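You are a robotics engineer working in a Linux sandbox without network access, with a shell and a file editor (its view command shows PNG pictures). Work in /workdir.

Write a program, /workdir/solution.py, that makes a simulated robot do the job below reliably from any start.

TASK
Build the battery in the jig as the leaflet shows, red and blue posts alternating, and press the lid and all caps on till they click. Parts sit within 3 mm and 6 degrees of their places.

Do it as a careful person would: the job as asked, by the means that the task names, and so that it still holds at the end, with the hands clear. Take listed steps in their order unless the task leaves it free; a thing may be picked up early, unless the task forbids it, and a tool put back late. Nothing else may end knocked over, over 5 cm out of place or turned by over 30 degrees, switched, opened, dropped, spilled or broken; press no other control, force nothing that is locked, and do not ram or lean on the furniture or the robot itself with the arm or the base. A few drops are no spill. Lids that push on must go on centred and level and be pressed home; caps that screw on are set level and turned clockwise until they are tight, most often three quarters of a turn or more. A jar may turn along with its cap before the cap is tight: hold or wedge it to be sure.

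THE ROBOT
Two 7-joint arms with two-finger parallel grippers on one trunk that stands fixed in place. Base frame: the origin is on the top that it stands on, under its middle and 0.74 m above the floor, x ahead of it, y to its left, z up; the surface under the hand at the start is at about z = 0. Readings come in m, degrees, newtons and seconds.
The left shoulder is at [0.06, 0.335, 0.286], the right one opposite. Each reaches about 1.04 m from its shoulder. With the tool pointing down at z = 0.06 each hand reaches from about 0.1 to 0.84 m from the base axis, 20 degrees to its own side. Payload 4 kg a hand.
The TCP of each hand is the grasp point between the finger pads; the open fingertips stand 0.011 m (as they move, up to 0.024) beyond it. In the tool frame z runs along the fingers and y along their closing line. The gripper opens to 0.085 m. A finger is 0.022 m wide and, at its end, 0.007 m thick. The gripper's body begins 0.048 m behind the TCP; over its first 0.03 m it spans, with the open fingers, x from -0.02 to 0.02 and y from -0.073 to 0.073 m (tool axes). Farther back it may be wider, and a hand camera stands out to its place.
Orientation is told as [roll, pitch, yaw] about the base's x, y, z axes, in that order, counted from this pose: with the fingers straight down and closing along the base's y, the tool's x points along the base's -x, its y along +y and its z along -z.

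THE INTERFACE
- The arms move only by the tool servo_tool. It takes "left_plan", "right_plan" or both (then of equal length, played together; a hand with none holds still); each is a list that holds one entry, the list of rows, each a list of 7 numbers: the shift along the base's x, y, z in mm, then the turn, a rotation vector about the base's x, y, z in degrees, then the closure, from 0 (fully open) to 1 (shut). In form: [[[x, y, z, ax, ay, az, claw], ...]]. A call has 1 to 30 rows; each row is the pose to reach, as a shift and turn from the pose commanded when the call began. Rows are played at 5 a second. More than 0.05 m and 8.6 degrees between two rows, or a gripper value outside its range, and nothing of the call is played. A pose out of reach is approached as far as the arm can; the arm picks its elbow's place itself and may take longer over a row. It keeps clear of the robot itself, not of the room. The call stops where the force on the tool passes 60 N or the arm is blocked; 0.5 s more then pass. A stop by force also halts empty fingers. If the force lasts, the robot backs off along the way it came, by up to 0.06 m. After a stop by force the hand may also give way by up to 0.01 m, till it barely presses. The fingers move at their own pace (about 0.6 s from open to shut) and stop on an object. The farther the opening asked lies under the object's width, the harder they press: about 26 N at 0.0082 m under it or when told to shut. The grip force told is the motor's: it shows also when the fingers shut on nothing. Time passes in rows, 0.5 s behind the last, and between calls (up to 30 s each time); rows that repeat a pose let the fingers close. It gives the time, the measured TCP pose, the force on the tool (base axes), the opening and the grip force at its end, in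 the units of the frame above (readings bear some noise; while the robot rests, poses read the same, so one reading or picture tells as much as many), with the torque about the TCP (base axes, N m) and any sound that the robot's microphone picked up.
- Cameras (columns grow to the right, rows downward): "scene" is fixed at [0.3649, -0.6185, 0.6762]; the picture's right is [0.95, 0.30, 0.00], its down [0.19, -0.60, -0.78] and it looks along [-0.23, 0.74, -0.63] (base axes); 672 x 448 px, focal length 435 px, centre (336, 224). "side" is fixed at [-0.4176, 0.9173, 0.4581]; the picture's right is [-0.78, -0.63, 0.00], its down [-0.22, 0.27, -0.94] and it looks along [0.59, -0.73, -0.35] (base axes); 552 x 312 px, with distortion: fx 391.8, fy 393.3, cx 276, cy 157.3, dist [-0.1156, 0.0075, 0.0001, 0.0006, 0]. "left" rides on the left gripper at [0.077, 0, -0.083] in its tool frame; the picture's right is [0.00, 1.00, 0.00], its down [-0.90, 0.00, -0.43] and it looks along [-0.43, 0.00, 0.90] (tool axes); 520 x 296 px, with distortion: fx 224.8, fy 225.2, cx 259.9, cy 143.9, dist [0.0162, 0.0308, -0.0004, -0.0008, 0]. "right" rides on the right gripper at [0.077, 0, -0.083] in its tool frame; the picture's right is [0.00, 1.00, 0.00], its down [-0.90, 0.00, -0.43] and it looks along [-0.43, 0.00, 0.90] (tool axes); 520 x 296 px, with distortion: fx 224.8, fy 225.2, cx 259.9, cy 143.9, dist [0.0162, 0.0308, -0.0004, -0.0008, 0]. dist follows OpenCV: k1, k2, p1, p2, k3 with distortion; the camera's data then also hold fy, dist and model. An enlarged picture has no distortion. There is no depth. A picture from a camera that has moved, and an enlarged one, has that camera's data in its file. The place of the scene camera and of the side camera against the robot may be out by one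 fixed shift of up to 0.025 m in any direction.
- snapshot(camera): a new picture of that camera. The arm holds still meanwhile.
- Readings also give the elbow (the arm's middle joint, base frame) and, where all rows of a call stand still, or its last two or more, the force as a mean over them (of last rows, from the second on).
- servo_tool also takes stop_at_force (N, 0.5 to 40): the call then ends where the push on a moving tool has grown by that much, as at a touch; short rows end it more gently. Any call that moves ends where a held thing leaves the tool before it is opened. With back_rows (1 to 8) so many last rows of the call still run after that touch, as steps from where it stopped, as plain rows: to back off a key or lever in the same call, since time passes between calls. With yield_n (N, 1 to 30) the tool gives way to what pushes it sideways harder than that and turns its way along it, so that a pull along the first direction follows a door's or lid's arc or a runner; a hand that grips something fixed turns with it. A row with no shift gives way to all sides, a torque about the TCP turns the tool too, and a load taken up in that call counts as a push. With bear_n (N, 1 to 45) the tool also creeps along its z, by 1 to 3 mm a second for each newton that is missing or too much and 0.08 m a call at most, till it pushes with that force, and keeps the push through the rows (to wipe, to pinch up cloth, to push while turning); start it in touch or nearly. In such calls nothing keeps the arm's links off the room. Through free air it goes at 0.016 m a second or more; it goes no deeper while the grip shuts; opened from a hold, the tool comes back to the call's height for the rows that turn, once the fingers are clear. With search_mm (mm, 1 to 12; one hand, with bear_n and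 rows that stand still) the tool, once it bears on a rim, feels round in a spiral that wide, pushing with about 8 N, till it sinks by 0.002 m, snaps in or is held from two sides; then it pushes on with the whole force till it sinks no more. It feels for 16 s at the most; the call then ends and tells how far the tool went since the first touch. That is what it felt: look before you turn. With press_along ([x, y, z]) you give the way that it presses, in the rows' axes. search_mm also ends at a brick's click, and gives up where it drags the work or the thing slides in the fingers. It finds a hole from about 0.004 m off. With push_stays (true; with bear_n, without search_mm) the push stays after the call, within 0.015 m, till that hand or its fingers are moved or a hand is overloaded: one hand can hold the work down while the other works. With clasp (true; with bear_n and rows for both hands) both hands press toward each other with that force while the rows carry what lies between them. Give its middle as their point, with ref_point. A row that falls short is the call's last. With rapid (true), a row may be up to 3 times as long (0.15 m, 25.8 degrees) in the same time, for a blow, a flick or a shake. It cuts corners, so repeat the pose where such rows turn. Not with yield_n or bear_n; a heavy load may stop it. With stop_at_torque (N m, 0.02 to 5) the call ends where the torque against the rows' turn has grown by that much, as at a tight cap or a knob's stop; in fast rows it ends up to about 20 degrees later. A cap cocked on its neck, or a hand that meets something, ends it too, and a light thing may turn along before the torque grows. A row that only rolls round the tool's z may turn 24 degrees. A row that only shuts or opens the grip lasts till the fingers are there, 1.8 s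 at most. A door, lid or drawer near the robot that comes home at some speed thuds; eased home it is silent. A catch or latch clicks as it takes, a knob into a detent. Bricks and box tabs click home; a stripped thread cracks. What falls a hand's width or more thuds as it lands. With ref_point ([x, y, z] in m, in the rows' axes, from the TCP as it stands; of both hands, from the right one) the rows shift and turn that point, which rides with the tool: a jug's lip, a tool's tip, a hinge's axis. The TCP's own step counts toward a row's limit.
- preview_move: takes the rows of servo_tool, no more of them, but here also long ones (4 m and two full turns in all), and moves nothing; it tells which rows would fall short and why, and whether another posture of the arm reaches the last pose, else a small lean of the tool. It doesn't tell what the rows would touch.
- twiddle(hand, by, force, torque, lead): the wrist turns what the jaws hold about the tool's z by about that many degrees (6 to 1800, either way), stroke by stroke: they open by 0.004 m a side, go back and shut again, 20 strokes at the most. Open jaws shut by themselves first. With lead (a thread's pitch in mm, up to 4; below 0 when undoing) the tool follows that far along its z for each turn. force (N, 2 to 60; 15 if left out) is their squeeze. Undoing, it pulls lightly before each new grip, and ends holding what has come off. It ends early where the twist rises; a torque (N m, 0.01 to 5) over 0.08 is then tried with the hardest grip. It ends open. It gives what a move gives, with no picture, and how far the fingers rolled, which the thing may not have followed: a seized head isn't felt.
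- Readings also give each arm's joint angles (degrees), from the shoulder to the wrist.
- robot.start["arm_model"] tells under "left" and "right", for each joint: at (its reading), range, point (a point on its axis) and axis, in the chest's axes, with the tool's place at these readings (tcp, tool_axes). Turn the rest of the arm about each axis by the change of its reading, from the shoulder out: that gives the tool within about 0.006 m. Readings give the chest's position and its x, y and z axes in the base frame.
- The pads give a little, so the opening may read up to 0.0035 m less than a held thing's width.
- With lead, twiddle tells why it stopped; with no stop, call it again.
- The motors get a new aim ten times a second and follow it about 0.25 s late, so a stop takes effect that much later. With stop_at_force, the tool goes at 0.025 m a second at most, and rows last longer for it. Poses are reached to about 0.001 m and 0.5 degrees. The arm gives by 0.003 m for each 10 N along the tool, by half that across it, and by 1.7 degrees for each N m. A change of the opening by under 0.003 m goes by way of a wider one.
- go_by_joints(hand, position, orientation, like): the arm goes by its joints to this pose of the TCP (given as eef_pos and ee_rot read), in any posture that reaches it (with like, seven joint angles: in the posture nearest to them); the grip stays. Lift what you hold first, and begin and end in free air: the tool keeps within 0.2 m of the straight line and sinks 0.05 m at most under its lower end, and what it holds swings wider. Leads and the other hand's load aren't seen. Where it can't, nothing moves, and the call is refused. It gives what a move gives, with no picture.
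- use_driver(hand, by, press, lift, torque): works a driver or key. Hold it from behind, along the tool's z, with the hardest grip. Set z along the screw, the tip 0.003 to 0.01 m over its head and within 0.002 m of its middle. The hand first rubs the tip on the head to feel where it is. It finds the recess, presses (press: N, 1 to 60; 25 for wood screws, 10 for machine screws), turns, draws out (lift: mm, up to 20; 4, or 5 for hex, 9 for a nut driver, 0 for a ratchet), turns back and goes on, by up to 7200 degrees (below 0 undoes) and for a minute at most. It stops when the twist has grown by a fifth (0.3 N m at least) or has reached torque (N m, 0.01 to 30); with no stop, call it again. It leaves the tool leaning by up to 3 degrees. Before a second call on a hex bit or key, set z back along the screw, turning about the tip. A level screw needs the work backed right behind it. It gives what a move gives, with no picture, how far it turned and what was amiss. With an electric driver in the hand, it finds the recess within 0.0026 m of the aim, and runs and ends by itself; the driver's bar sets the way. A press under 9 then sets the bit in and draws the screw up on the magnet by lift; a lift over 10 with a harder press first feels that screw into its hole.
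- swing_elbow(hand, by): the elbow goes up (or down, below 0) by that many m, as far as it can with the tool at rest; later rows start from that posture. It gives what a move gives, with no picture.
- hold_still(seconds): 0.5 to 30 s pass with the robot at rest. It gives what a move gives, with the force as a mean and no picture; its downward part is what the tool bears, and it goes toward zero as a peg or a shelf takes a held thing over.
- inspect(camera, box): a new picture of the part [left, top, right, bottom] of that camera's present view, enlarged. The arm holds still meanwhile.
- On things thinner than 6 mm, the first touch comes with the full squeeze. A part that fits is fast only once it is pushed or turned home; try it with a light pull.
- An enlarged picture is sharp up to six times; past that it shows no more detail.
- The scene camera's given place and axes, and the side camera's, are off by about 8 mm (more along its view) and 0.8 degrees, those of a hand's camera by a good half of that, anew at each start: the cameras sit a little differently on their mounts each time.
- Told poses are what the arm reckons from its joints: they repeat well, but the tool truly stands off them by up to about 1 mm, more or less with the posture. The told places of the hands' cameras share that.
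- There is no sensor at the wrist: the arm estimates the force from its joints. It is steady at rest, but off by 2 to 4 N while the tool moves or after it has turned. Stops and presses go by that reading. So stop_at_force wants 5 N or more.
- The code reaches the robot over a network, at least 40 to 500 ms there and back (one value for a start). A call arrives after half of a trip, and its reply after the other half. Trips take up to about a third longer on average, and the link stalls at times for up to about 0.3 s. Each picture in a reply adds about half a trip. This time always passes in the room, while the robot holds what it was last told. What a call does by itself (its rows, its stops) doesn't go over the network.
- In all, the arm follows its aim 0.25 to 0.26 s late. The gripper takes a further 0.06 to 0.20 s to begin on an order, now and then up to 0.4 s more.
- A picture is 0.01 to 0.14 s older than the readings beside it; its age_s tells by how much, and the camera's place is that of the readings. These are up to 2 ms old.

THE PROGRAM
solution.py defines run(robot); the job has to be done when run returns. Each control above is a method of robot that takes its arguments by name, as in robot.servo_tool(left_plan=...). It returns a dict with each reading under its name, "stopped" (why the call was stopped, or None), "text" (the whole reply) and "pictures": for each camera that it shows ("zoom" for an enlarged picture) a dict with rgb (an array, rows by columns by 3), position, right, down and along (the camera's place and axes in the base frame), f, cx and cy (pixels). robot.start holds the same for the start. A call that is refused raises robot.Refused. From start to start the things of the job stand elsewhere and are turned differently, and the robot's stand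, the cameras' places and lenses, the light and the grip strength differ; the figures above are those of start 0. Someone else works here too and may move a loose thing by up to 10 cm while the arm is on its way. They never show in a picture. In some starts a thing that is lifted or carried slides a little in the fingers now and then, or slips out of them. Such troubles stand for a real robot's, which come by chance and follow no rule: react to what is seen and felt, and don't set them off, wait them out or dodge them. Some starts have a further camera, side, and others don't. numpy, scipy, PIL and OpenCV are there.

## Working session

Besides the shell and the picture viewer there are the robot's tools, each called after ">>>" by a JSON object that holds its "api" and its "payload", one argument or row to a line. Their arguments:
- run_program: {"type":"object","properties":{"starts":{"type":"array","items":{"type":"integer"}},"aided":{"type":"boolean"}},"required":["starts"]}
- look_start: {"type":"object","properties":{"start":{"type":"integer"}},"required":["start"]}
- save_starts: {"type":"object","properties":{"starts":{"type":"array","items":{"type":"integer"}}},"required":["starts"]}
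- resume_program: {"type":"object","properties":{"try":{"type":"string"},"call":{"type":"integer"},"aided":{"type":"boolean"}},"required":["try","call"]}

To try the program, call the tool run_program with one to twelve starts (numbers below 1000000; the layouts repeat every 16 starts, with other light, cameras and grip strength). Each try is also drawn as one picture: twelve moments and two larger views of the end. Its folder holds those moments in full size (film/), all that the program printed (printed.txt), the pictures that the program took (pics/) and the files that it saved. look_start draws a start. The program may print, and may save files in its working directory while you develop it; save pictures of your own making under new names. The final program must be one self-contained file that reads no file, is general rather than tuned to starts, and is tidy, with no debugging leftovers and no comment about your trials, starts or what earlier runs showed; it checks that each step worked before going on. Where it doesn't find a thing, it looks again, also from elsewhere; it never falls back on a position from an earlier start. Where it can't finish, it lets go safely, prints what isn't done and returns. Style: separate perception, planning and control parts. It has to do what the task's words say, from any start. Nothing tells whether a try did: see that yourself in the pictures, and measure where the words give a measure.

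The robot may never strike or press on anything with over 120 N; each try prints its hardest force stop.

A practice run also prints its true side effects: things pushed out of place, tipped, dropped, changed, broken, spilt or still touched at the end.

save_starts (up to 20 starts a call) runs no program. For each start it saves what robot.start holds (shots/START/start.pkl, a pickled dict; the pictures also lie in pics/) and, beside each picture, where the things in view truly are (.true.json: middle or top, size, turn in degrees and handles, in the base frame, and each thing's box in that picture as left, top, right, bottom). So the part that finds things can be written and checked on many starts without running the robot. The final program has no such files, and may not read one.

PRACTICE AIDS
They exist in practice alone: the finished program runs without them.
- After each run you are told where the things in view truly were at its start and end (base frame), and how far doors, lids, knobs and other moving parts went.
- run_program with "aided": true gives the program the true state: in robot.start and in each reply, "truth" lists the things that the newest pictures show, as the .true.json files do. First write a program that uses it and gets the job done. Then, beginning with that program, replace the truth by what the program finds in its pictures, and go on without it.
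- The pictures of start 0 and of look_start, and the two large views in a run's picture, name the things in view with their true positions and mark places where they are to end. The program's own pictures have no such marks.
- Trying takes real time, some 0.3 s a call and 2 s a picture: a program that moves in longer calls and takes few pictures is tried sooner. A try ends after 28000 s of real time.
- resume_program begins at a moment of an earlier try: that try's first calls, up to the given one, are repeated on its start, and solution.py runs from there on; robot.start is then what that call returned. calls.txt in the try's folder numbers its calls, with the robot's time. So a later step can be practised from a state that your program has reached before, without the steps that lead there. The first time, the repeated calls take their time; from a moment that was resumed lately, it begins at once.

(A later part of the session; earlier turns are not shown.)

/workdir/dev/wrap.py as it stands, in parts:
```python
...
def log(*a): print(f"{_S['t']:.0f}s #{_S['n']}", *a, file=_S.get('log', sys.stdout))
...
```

```bash
cd /workdir; grep -v " go \|swing_elbow\| add \|find_small" runs/018_start6/log.txt | cut -c1-230 | awk '/advance plate group in cell 3/,/DONE plate group in cell 6/{next} /advance cell link 3-4/,/DONE cell link 4-5/{next} /advance vent cap of cell 2/,/DONE vent cap of cell 6/{next} {print}' | sed 's/  */ /g'
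```

```text
50s #45 find_case [199.4 -201.9 0.3 yaw -0.1 tilt 0.0] 0.89 cpu 3.6
50s #45 calibrate [array([ -6.68, -3.52, 3.19, -3.16, -1.91, -14.97]), array([ -2.7 , 5.64, 5.11, -12.01, -3.97, 4.84])] 
50s #45 find_marked leaflet [0.9] cpu 0.6
50s #45 find_marked plate group [0.91, 0.88, 0.88, 0.88, 0.87, 0.86] cpu 6.4
50s #45 find_marked lid [0.93] cpu 0.6
147s #113 calibrate [array([ -6.68, -3.52, 3.19, -4.67, 2.32, -15.65]), array([ -2.7 , 5.64, 5.11, -13.15, -5.07, 2.14])] cpu 0.8
147s #113 advance plate group in cell 1
147s #113 take left plate group [170.4 -30.3 2.8 yaw -0.1 tilt 0.0] w 53 lean 0 in tool [-0. 0. 96.3]
172s #116 refit plate group sup 0.79 [169.9 -31.5 3.1 yaw 0.1 tilt 0.1] moved [-0.4 -1.2 0.3] [-0. -0.1 -0.1] err [-0.1 -1.4 -3.4] true tilt 0 yaw -90.0
177s #118 set_fingers 0.0 -> 52.0 F [0.2, 2.2, 2.9] 
181s #119 advance plate group in cell 1
181s #119 put left seat [199.1 -138.9 11.8 yaw 0.0 tilt 0.0] lean 0
183s #122 refit held plate group sup 0.80 [199.2 -138.0 108.9 yaw 0.1 tilt 0.7] moved [0.2 1.1 1.3] [ 0.1 0.7 -0. ] err [ 0.2 -0.5 -1.6] true tilt 0 yaw -90.0
183s #123 refit case sup 1.00 [200.1 -200.3 -0.2 yaw 0.0 tilt 0.0] moved [1. 0.2 0. ] [-0. 0. -0.] 
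190s #125 reply [0.1999, -0.1401, 0.1061] F [0.0, -0.7, -2.4] w 0.052 stopped in row 16 (left hand): the force on the tool changed by as much as was asked; the commanded pose now lies on the row's line, as far along as the tool 
190s #125 lower off [ 0.1 -0.7 -1.6] 
192s #126 set_fingers 61.0 -> 61.2 F [-0.4, -0.6, -0.9] 
193s #129 refit plate group sup 0.77 [199.7 -138.4 11.7 yaw -0.6 tilt 0.1] moved [-0.5 1. 1.5] [ 0.1 -0. 0.3] err [-0.3 -0.4 -0.8] true tilt 0 yaw -90.0
193s #129 advance plate group in cell 1
193s #129 fill DONE plate group in cell 1 cpu 1.6
346s #215 advance cell link 1-2
346s #215 take left cell link [73.1 -141.8 5.0 yaw 120.6 tilt 0.0] w 16 lean 0 in tool [ 0. 0. 20.8]
351s #218 refit cell link sup 0.91 [73.1 -140.2 5.1 yaw 120.7 tilt 2.3] moved [-0. 1.6 0.1] [ 0.2 2.3 -0.1] err [-0.9 0.8 0.1] true tilt 0 yaw -59.0
355s #220 set_fingers 0.0 -> 16.0 F [-0.2, -0.6, -0.3] 
357s #221 advance cell link 1-2
357s #221 put left seat [221.4 -151.2 89.8 yaw 90.0 tilt 0.0] lean 0
360s #224 refit held cell link sup 0.79 [222.0 -151.5 128.1 yaw 91.1 tilt 3.1] moved [ 0.1 -0.4 0.4] [-0.4 2.8 -0.8] err [-1. 0.5 0.1] true tilt 0 yaw -89.0
360s #225 refit case sup 1.00 [199.1 -198.8 0.4 yaw 0.1 tilt 0.0] moved [-0.1 1.6 0.7] [-0. 0. -0.1] 
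365s #227 reply [0.2222, -0.1515, 0.1127] F [0.7, -0.8, 1.1] w 0.016 stopped in row 8 (left hand): the force on the tool changed by as much as was asked; the commanded pose now lies on the row's line, as far along as the tool go
365s #227 lower off [ 0.4 -0.6 1.7] 
366s #228 set_fingers 25.0 -> 25.2 F [0.8, -1.9, 0.9] 
367s #231 refit cell link sup 0.69 [221.9 -150.4 92.2 yaw 89.8 tilt 2.5] moved [ 0.3 -0.1 0.1] [-0.4 2.1 0.3] err [-1.1 -0.4 1.2] true tilt 0 yaw -90.0
367s #231 advance cell link 1-2
367s #231 fill DONE cell link 1-2 cpu 1.8
501s #313 advance lid
501s #313 take right lid [334.0 -562.5 0.0 yaw 21.8 tilt 0.0] w 28 lean 0 in tool [ 0. -6. 53.2]
515s #320 refit lid sup 0.99 [332.3 -560.9 -0.5 yaw 21.9 tilt 0.5] moved [-1.7 1.6 -0.5] [-0.1 0.5 -0.1] err [-1.6 -1.1 -0.5] true tilt 0 yaw -68.0
520s #322 set_fingers 0.0 -> 28.1 F [0.2, 1.5, 6.3] 
522s #323 advance lid
522s #323 put right bench [300.0 -5.3 4.0 yaw 45.0 tilt 0.0] lean 0
531s #327 refit held lid sup 0.99 [298.7 -7.6 34.6 yaw 44.9 tilt 0.3] moved [-1.7 -1.5 -1.5] [-0.1 0.1 -0. ] err [-1.4 -1.6 -1.4] true tilt 0 yaw -45.0
536s #329 reply [0.3069, -0.0005, 0.0566] F [-0.1, 0.9, -2.4] w 0.0281 stopped in row 10 (right hand): the force on the tool changed by as much as was asked; the commanded pose now lies on the row's line, as far along as the too
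536s #329 lower off [ 0.9 -0.4 -1.9] 
537s #330 set_fingers 37.1 -> 37.6 F [0.7, 0.5, -1.5] 
539s #333 refit lid sup 0.99 [299.3 -5.3 2.0 yaw 45.1 tilt 2.3] moved [-1.3 0.7 -0.1] [1.3 1.5 0. ] err [-0.9 -1.3 -1. ] true tilt 2 yaw -45.0
539s #333 advance lid
539s #333 take left lid [299.3 -5.3 3.5 yaw 45.1 tilt 2.3] w 28 lean 2 in tool [ 0. 6. 53.2]
550s #337 refit lid sup 0.88 [299.5 -2.7 3.2 yaw 45.2 tilt 1.4] moved [ 0.2 2.5 -0.3] [ 0.3 1.1 -0.2] err [-1. 1.5 0.2] true tilt 2 yaw -45.0
554s #339 set_fingers 0.0 -> 28.1 F [1.2, -3.0, 2.5] 
557s #340 advance lid
557s #340 put left seat [199.2 -200.4 77.8 yaw 0.0 tilt 0.0] lean 0
560s #343 refit held lid sup 0.95 [197.9 -199.9 107.8 yaw 0.2 tilt 1.7] moved [-1.5 0.5 -1.3] [-1.3 -1.2 0.2] err [-0.6 1.7 -1.2] true tilt 2 yaw -90.0
560s #344 refit case sup 0.00 [199.2 -200.4 -0.2 yaw 0.0 tilt 0.0] moved [0. 0. 0.] [-0. 0. -0.] 
564s #346 reply [0.2055, -0.1986, 0.1324] F [-1.4, 1.4, 1.6] w 0.0281 stopped in row 7 (left hand): the force on the tool changed by as much as was asked; the commanded pose now lies on the row's line, as far along as the tool g
564s #346 lower off [-0.2 1.1 0.1] 
568s #347 reply [0.2055, -0.1984, 0.13] F [-0.1, 2.5, 0.8] w 0.0281 heard: snap | stopped in row 13 (left hand): the force on the tool changed by as much as was asked; the commanded pose now lies on the row's line, as far along 
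569s #348 set_fingers 37.1 -> 37.6 F [-0.2, 1.8, -0.6] 
571s #351 refit lid sup 0.97 [199.3 -199.4 75.4 yaw -0.0 tilt 0.5] moved [ 0.3 -0.2 -0. ] [0. 0.6 0.1] err [-0.7 1.8 -1.6] true tilt 0 yaw -90.0
571s #351 advance lid
571s #351 fill DONE lid cpu 4.6
571s #351 advance vent cap of cell 1
571s #351 take left vent cap [26.2 -171.6 11.0 yaw 3.7 tilt 0.0] w 18 lean 0 in tool [ 0. 0. 25.2]
577s #354 refit vent cap sup 0.88 [25.9 -169.9 11.0 yaw 6.1 tilt 0.5] moved [-0.3 1.6 0. ] [-0. 0.5 -2.4] err [-0.1 1.1 0. ] true tilt 0 yaw 165.0
582s #356 set_fingers 0.0 -> 18.0 F [0.3, -1.1, 1.2] 
584s #357 advance vent cap of cell 1
584s #357 put left seat [205.3 -137.7 115.2 yaw 30.0 tilt 0.0] lean 0
587s #360 refit held vent cap sup 0.88 [204.3 -136.4 147.8 yaw 30.0 tilt 1.0] moved [-0.4 0.8 -0.4] [0.3 1. 0.1] err [-0.7 1.6 -1.2] true tilt 0 yaw -171.0
587s #362 refit lid sup 0.97 [198.7 -199.4 75.5 yaw -0.1 tilt 0.0] moved [-0.6 -0.2 0.1] [0. 0. 0.1] err [-1.3 1.6 -1.5] true tilt 0 yaw -90.0
591s #364 reply [0.2063, -0.1393, 0.1441] F [0.1, 0.1, 0.5] w 0.018 stopped in row 7 (left hand): the force on the tool changed by as much as was asked; the commanded pose now lies on the row's line, as far along as the tool got
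591s #364 lower off [ 0.5 -0.6 3.4] 
594s #365 reply [0.2061, -0.1391, 0.1427] F [-0.8, 0.7, 1.4] w 0.018 heard: snap, pop | stopped in row 10 (left hand): the force on the tool changed by as much as was asked; the commanded pose now lies on the row's line, as far 
595s #366 reply [0.2062, -0.1391, 0.1426] F [-0.5, 0.5, 0.6] w 0.0275 heard: snap
595s #366 set_fingers 27.0 -> 27.5 F [-0.5, 0.5, 0.6] 
596s #369 refit vent cap sup 0.78 [205.7 -138.3 117.5 yaw 26.2 tilt 2.5] moved [ 0.5 -0.2 0.2] [0.7 2.6 3.8] err [-0.3 0.7 -0.5] true tilt 0 yaw -172.0
596s #369 advance vent cap of cell 1
596s #369 fill DONE vent cap of cell 1 cpu 3.7
862s #533 advance red terminal cap
862s #533 take right red terminal cap [146.3 -619.2 23.8 yaw -124.0 tilt 0.0] w 19 lean 15 in tool [-3.6 0. 19.2]
866s #536 refit red terminal cap sup 0.92 [145.5 -618.8 23.9 yaw -123.4 tilt 0.3] moved [-0.8 0.4 0.1] [ 0.2 -0.3 -0.6] err [ -60.5 -405.8 -94.1] true tilt 0 yaw 81.0
870s #538 set_fingers 0.0 -> 18.7 F [0.3, 0.8, -0.4] 
873s #539 advance red terminal cap
873s #539 put right seat [169.3 -137.7 112.7 yaw -0.0 tilt 0.0] lean 15
880s #543 refit held red terminal cap sup 0.78 [167.8 -139.0 148.5 yaw -0.2 tilt 0.2] moved [-1.2 -1.4 1. ] [-0.1 0.3 0.1] err [-38.2 -0. 30.5] true tilt 0 yaw -172.0
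880s #545 refit lid sup 0.97 [200.1 -202.3 75.6 yaw -0.2 tilt 0.0] moved [ 0.8 -3.1 0.2] [-0. -0. 0.2] err [ 0.1 -2.3 -1.4] true tilt 0 yaw -90.0
884s #547 reply [0.1728, -0.1373, 0.1334] F [-1.0, -1.8, 1.6] w 0.0187 stopped in row 7 (right hand): the force on the tool changed by as much as was asked; the commanded pose now lies on the row's line, as far along as the tool
884s #547 lower off [-0.2 0.4 2.2] 
886s #548 reply [0.1728, -0.1375, 0.1321] F [0.0, 0.4, 0.4] w 0.0187 stopped in row 7 (right hand): the force on the tool changed by as much as was asked; the commanded pose now lies on the row's line, as far along as the tool g
888s #549 reply [0.1728, -0.1375, 0.1321] F [0.0, 0.2, 0.0] w 0.0236 heard: snap
888s #549 set_fingers 23.7 -> 23.6 F [0.0, 0.2, 0.0] 
889s #552 refit red terminal cap sup 0.42 [170.2 -140.5 113.9 yaw -0.1 tilt 0.2] moved [0. 0. 0.] [-0. 0. 0.] err [-35.8 -1.5 -4.1] true tilt 0 yaw -172.0
889s #552 __init__ TROUBLE a red terminal cap is not where it was 
889s #552 advance red terminal cap
1136s #721 END cpu 110
```

```bash
cd /workdir && cat > dev/lg.sh <<'EOF'
#!/bin/bash
# lg.sh RUN FROM_PATTERN TO_PATTERN [max lines]
grep -v " go \|swing_elbow\| advance " /workdir/runs/$1/log.txt | awk "/$2/{p=1} p{print} p&&/$3/{exit}" | sed 's/stopped in row \([0-9]*\) ([a-z]* hand): the force on the tool changed.*/TOUCH\1/; s/  */ /g; s/\[ /[/g; s/__init__ //' | cut -c1-${W:-200} | head -${4:-40}
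EOF
chmod +x dev/lg.sh; grep -h "heard" runs/018_*/log.txt | sed 's/.*heard: //; s/|.*//' | tr '\n' ';'; echo; dev/lg.sh 018_start13 "DONE cell link 4-5" "END" 50; echo; dev/lg.sh 018_start15 "DONE cell link 4-5" END 30
```

```text
snap;snap ;snap;snap ;snap ;snap ;snap;snap;snap;thud ;thud ;snap;snap ;snap, pop ;snap;snap ;snap ;pop ;snap;snap;pop;snap ;snap ;snap ;snap;
698s #377 fill DONE cell link 4-5 cpu 1.0
698s #377 take right lid [393.6 -449.8 0.0 yaw 109.2 tilt 0.0] w 28 lean 0 in tool [0. 6. 53.2]
706s #381 refit lid sup 0.95 [391.3 -448.5 -0.2 yaw 109.4 tilt 0.5] moved [-2.3 1.3 -0.2] [-0.2 0.4 -0.2] err [-0.8 -1.4 -0.2] true tilt 0 yaw 19.0
712s #383 set_fingers 0.0 -> 28.0 F [-1.5, 0.5, 0.1] 
714s #384 put right seat [199.4 -100.7 78.6 yaw 0.2 tilt 0.0] lean 0
720s #385 reply [0.4245, -0.4851, 0.2689] F [1.2, -0.9, -0.5] w 0.0 stopped in row 8 (right hand): the held thing left the tool; the commanded pose is now the measured one
720s #385 TROUBLE a lid has slipped out of the fingers 
730s #392 find_marked lid [0.97] cpu 1.0
730s #392 add lid [419.8 -470.4 0.0 yaw 113.1 tilt 0.0] 
730s #392 take right lid [419.8 -470.4 0.0 yaw 113.1 tilt 0.0] w 28 lean 0 in tool [0. -6. 53.2]
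734s #395 refit lid sup 0.98 [420.5 -470.6 -0.2 yaw 113.2 tilt 0.4] moved [0.7 -0.2 -0.2] [0.3 0.3 -0. ] err [0.6 0.6 -0.2] true tilt 0 yaw 23.0
739s #397 set_fingers 0.0 -> 28.0 F [0.2, 0.3, 1.8] 
742s #398 put right seat [199.4 -100.7 78.6 yaw 0.2 tilt 0.0] lean 0
757s #403 refit held lid sup 0.97 [201.2 -102.8 106.6 yaw 0.3 tilt 0.2] moved [1.8 -1.2 -4.5] [-0.2 0.2 -0.3] err [0.2 -0.8 0.6] true tilt 0 yaw -90.0
757s #404 refit case sup 0.00 [199.4 -100.8 0.6 yaw 0.2 tilt 0.0] moved [0. 0. 0.] [-0. 0. 0.] 
762s #406 reply [0.2054, -0.1001, 0.1367] F [1.0, 0.6, 1.0] w 0.028 TOUCH8
762s #406 lower off [0.6 -0.1 -0.2] 
766s #407 reply [0.2059, -0.0986, 0.1274] F [0.3, -5.3, 27.8] w 0.028 heard: snap
767s #408 set_fingers 37.0 -> 36.8 F [-0.5, -1.5, -0.4] 
769s #411 refit lid sup 0.94 [199.8 -101.0 78.1 yaw -0.2 tilt 0.3] moved [-1. -1.8 9. ] [0.6 0. 0.2] err [-0.1 -1. 1.1] true tilt 0 yaw -90.0
769s #411 fill DONE lid cpu 8.5
769s #411 take left vent cap [120.7 -197.1 11.0 yaw -105.0 tilt 0.0] w 18 lean 0 in tool [0. 0. 25.2]
788s #417 refit vent cap sup 0.72 [120.4 -196.3 11.1 yaw -108.7 tilt 1.4] moved [-0.3 0.8 0.1] [-0.2 1.4 3.8] err [-14.6 77.7 -5.9] true tilt 0 yaw 97.0
794s #419 set_fingers 0.0 -> 18.0 F [0.5, 0.8, 0.2] 
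796s #420 put left seat [206.1 -39.6 117.9 yaw -90.2 tilt 0.0] lean 0
800s #423 refit held vent cap sup 0.95 [206.1 -38.7 153.3 yaw -90.3 tilt 0.8] moved [-0. 0.8 1. ] [-0.5 0.5 0. ] err [71.1 235.3 136.3] true tilt 0 yaw 97.0
800s #425 refit lid sup 0.94 [200.2 -99.7 77.3 yaw -0.1 tilt 0.0] moved [0.2 1.3 -0.7] [-0. 0. -0.1] err [0.2 0.3 0.3] true tilt 0 yaw -90.0
805s #427 reply [0.2058, -0.0388, 0.1442] F [0.5, -1.0, 1.1] w 0.018 TOUCH6
805s #427 lower off [-0.3 -0.5 2.9] 
807s #428 reply [0.206, -0.0384, 0.1407] F [0.5, 2.1, 1.6] w 0.018 TOUCH9
809s #429 reply [0.206, -0.0394, 0.1407] F [0.6, 1.4, 0.0] w 0.0268 heard: snap
809s #429 set_fingers 27.0 -> 26.8 F [0.6, 1.4, 0.0] 
810s #432 refit vent cap sup 0.84 [206.8 -39.1 116.9 yaw -78.3 tilt 4.3] moved [0.5 -0.8 0.3] [-1.2 4.3 -11.7] err [71.8 234.9 99.9] true tilt 0 yaw 97.0
817s #434 reply [0.2067, -0.0403, 0.1531] F [1.6, 0.3, 2.4] w 0.0 TOUCH21
819s #437 refit vent cap sup 0.86 [206.5 -38.9 118.2 yaw -59.0 tilt 3.1] moved [-0.3 0.3 0.2] [-0.7 3.2 -19.3] err [71.5 235.1 101.2] true tilt 0 yaw 97.0
826s #439 reply [0.2075, -0.0387, 0.1533] F [-0.4, -0.1, 3.2] w 0.0 TOUCH22
828s #442 refit vent cap sup 0.86 [206.2 -38.9 118.0 yaw 10.2 tilt 3.2] moved [-0.3 0. -0.1] [-3. 2.2 -69.1] err [71.2 235.1 101. ] true tilt 0 yaw 97.0
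835s #444 reply [0.206, -0.0389, 0.1528] F [-0.4, 1.1, 2.2] w 0.0 TOUCH22
836s #447 refit vent cap sup 0.88 [206.5 -39.0 118.1 yaw -11.0 tilt 3.7] moved [0.2 -0.1 0.4] [1.2 3.6 21.2] err [71.5 235. 101.1] true tilt 0 yaw 97.0
843s #449 reply [0.2068, -0.0392, 0.1533] F [0.0, 0.4, 3.5] w 0.0 TOUCH22
845s #452 refit vent cap sup 0.86 [206.4 -39.1 118.4 yaw -26.5 tilt 2.3] moved [-0.1 -0.2 0.2] [0.3 2.2 15.5] err [71.4 234.9 101.4] true tilt 0 yaw 97.0
852s #454 reply [0.206, -0.0387, 0.1531] F [-0.8, 1.1, 3.3] w 0.0 TOUCH21
853s #457 refit vent cap sup 0.82 [206.9 -39.4 118.1 yaw -5.5 tilt 3.1] moved [0.5 -0.3 0.1] [-0.7 3.1 -21. ] err [71.9 234.6 101.1] true tilt 0 yaw 97.0
860s #459 reply [0.2068, -0.0399, 0.1532] F [0.4, 1.7, 4.5] w 0.0 TOUCH21
862s #462 refit vent cap sup 0.96 [206.5 -39.1 118.0 yaw -14.3 tilt 3.5] moved [-0.4 0.3 -0. ] [1. 3.4 8.8] err [71.5 234.9 101. ] true tilt 0 yaw 97.0
869s #464 reply [0.2066, -0.0392, 0.1532] F [-0.2, 0.3, 2.8] w 0.0 TOUCH22
870s #467 refit vent cap sup 0.84 [206.8 -39.3 118.3 yaw -25.1 tilt 3.1] moved [0.3 -0.2 0.2] [0.3 3. 10.8] err [71.8 234.7 101.3] true tilt 0 yaw 97.0
878s #469 reply [0.207, -0.0389, 0.153] F [1.0, -0.7, 3.0] w 0.0 TOUCH21
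879s #472 refit vent cap sup 0.72 [206.7 -39.5 118.0 yaw -24.0 tilt 3.4] moved [-0.1 -0.2 0.1] [0.3 3.4 -1.1] err [71.7 234.5 101. ] true tilt 0 yaw 97.0
886s #474 reply [0.2067, -0.0395, 0.1532] F [-0.2, -0.2, 2.2] w 0.0 TOUCH22

1099s #553 fill DONE cell link 4-5 cpu 32.5
1099s #553 take right lid [241.3 -517.8 0.0 yaw -168.0 tilt 0.0] w 28 lean 15 in tool [-8.5 6. 54.6]
1120s #561 refit lid sup 0.97 [239.3 -517.3 -0.1 yaw -167.9 tilt 0.3] moved [-2. 0.5 -0.1] [0.1 0.3 -0. ] err [-0.7 -1.4 -0.1] true tilt 0 yaw 102.0
1126s #563 set_fingers 0.0 -> 28.1 F [1.8, 0.8, 3.8] 
1128s #564 put right seat [199.6 -201.3 78.1 yaw 0.1 tilt 0.0] lean 15
1137s #568 refit held lid sup 0.97 [199.9 -202.5 110.2 yaw 0.1 tilt 0.3] moved [0.6 -1.5 -0.5] [-0. 0.4 -0.1] err [0. 0.6 -0.8] true tilt 0 yaw -90.0
1137s #569 refit case sup 0.00 [199.6 -201.3 0.1 yaw 0.1 tilt 0.0] moved [0. 0. 0.] [-0. -0. -0.] 
1142s #571 reply [0.2054, -0.1934, 0.1337] F [3.4, 0.8, 2.0] w 0.0281 TOUCH7
1142s #571 lower off [0.3 1.1 0.3] 
1145s #572 reply [0.2055, -0.1935, 0.1321] F [-0.1, 0.9, -0.8] w 0.0281 TOUCH9
1147s #573 reply [0.2047, -0.1943, 0.1319] F [-1.5, 0.2, -1.1] w 0.0376 heard: snap
1147s #573 set_fingers 37.1 -> 37.6 F [-1.5, 0.2, -1.1] 
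1148s #576 refit lid sup 0.97 [200.0 -200.4 76.8 yaw -0.1 tilt 0.4] moved [0. 0.4 -0. ] [-0.2 -0.1 0.1] err [0.1 -0.3 -0.2] true tilt 0 yaw -90.0
1171s #584 refit lid sup 0.96 [199.6 -200.1 75.6 yaw 0.1 tilt 0.4] moved [-0.5 0.1 -0.2] [-0.2 0.3 -0.1] err [-0.4 -0. -1.4] true tilt 0 yaw -90.0
1181s #589 refit lid sup 0.97 [199.8 -200.4 75.6 yaw 0.0 tilt 0.5] moved [0.1 -0.3 -0.1] [-0.3 0.4 0. ] err [-0.1 -0.2 -1.4] true tilt 0 yaw -90.0
1190s #594 refit lid sup 0.97 [199.6 -200.1 75.7 yaw 0.1 tilt 0.4] moved [-0.3 0.1 -0.2] [-0.3 0.3 -0. ] err [-0.3 0. -1.3] true tilt 0 yaw -90.0
1199s #599 refit lid sup 0.97 [199.7 -200.0 75.6 yaw 0.1 tilt 0.3] moved [0. 0. -0.3] [-0.2 0.3 -0. ] err [-0.2 0.1 -1.4] true tilt 0 yaw -90.0
1209s #604 refit lid sup 0.97 [199.8 -200.2 75.6 yaw 0.2 tilt 0.5] moved [-0.1 -0.3 -0.2] [-0.3 0.4 -0. ] err [-0.1 1. -1.4] true tilt 0 yaw -90.0
1218s #609 refit lid sup 0.97 [199.7 -199.9 75.7 yaw 0.2 tilt 0.4] moved [-0.1 0.2 -0.2] [-0.3 0.3 -0. ] err [-0.2 1.2 -1.3] true tilt 0 yaw -90.0
1227s #614 refit lid sup 0.97 [199.9 -200.1 75.6 yaw 0.2 tilt 0.5] moved [0.1 -0.3 -0.1] [-0.3 0.3 -0. ] err [-0. 1. -1.4] true tilt 0 yaw -90.0
1236s #619 refit lid sup 0.97 [199.9 -200.1 75.6 yaw 0.2 tilt 0.4] moved [-0.1 -0.1 -0.2] [-0.2 0.3 0. ] err [-0. 1. -1.4] true tilt 0 yaw -90.0
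1246s #624 refit lid sup 0.97 [199.6 -200.0 75.5 yaw 0.2 tilt 0.5] moved [-0.4 -0. -0.2] [-0.2 0.4 -0. ] err [-0.4 1.2 -1.5] true tilt 0 yaw -90.0
1255s #629 refit lid sup 0.98 [199.9 -200.0 75.7 yaw 0.2 tilt 0.4] moved [0.2 -0.2 -0.3] [-0.2 0.3 -0. ] err [-0.1 1.1 -1.3] true tilt 0 yaw -90.0
1264s #634 refit lid sup 0.97 [199.7 -200.1 75.7 yaw 0.2 tilt 0.4] moved [-0.3 -0.1 -0.2] [-0.3 0.3 0. ] err [-0.2 1. -1.3] true tilt 0 yaw -90.0
1273s #639 refit lid sup 0.97 [200.0 -200.1 75.6 yaw 0.2 tilt 0.3] moved [0.3 -0.1 -0.2] [-0.2 0.3 -0. ] err [0.1 1. -1.4] true tilt 0 yaw -90.0
1283s #644 refit lid sup 0.97 [200.2 -200.1 75.6 yaw 0.2 tilt 0.4] moved [0.1 -0.1 -0.2] [-0.2 0.3 0. ] err [0.3 1. -1.4] true tilt 0 yaw -90.0
1292s #649 refit lid sup 0.98 [200.0 -200.1 75.6 yaw 0.2 tilt 0.4] moved [-0.3 -0.1 -0.2] [-0.2 0.3 -0. ] err [0.1 1. -1.4] true tilt 0 yaw -90.0
1301s #654 refit lid sup 0.97 [200.1 -199.7 75.7 yaw 0.1 tilt 0.4] moved [0. 0.3 -0.2] [-0.2 0.3 0. ] err [0.2 1.4 -1.3] true tilt 0 yaw -90.0
1310s #659 refit lid sup 0.97 [200.1 -200.1 75.6 yaw 0.2 tilt 0.5] moved [-0.1 -0.4 -0.2] [-0.3 0.4 -0. ] err [-0.8 1.1 -1.4] true tilt 0 yaw -90.0
1320s #664 refit lid sup 0.96 [200.0 -200.0 75.6 yaw 0.2 tilt 0.4] moved [-0.2 -0.1 -0.1] [-0.3 0.3 0. ] err [-0.9 1.1 -1.4] true tilt 0 yaw -90.0
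```

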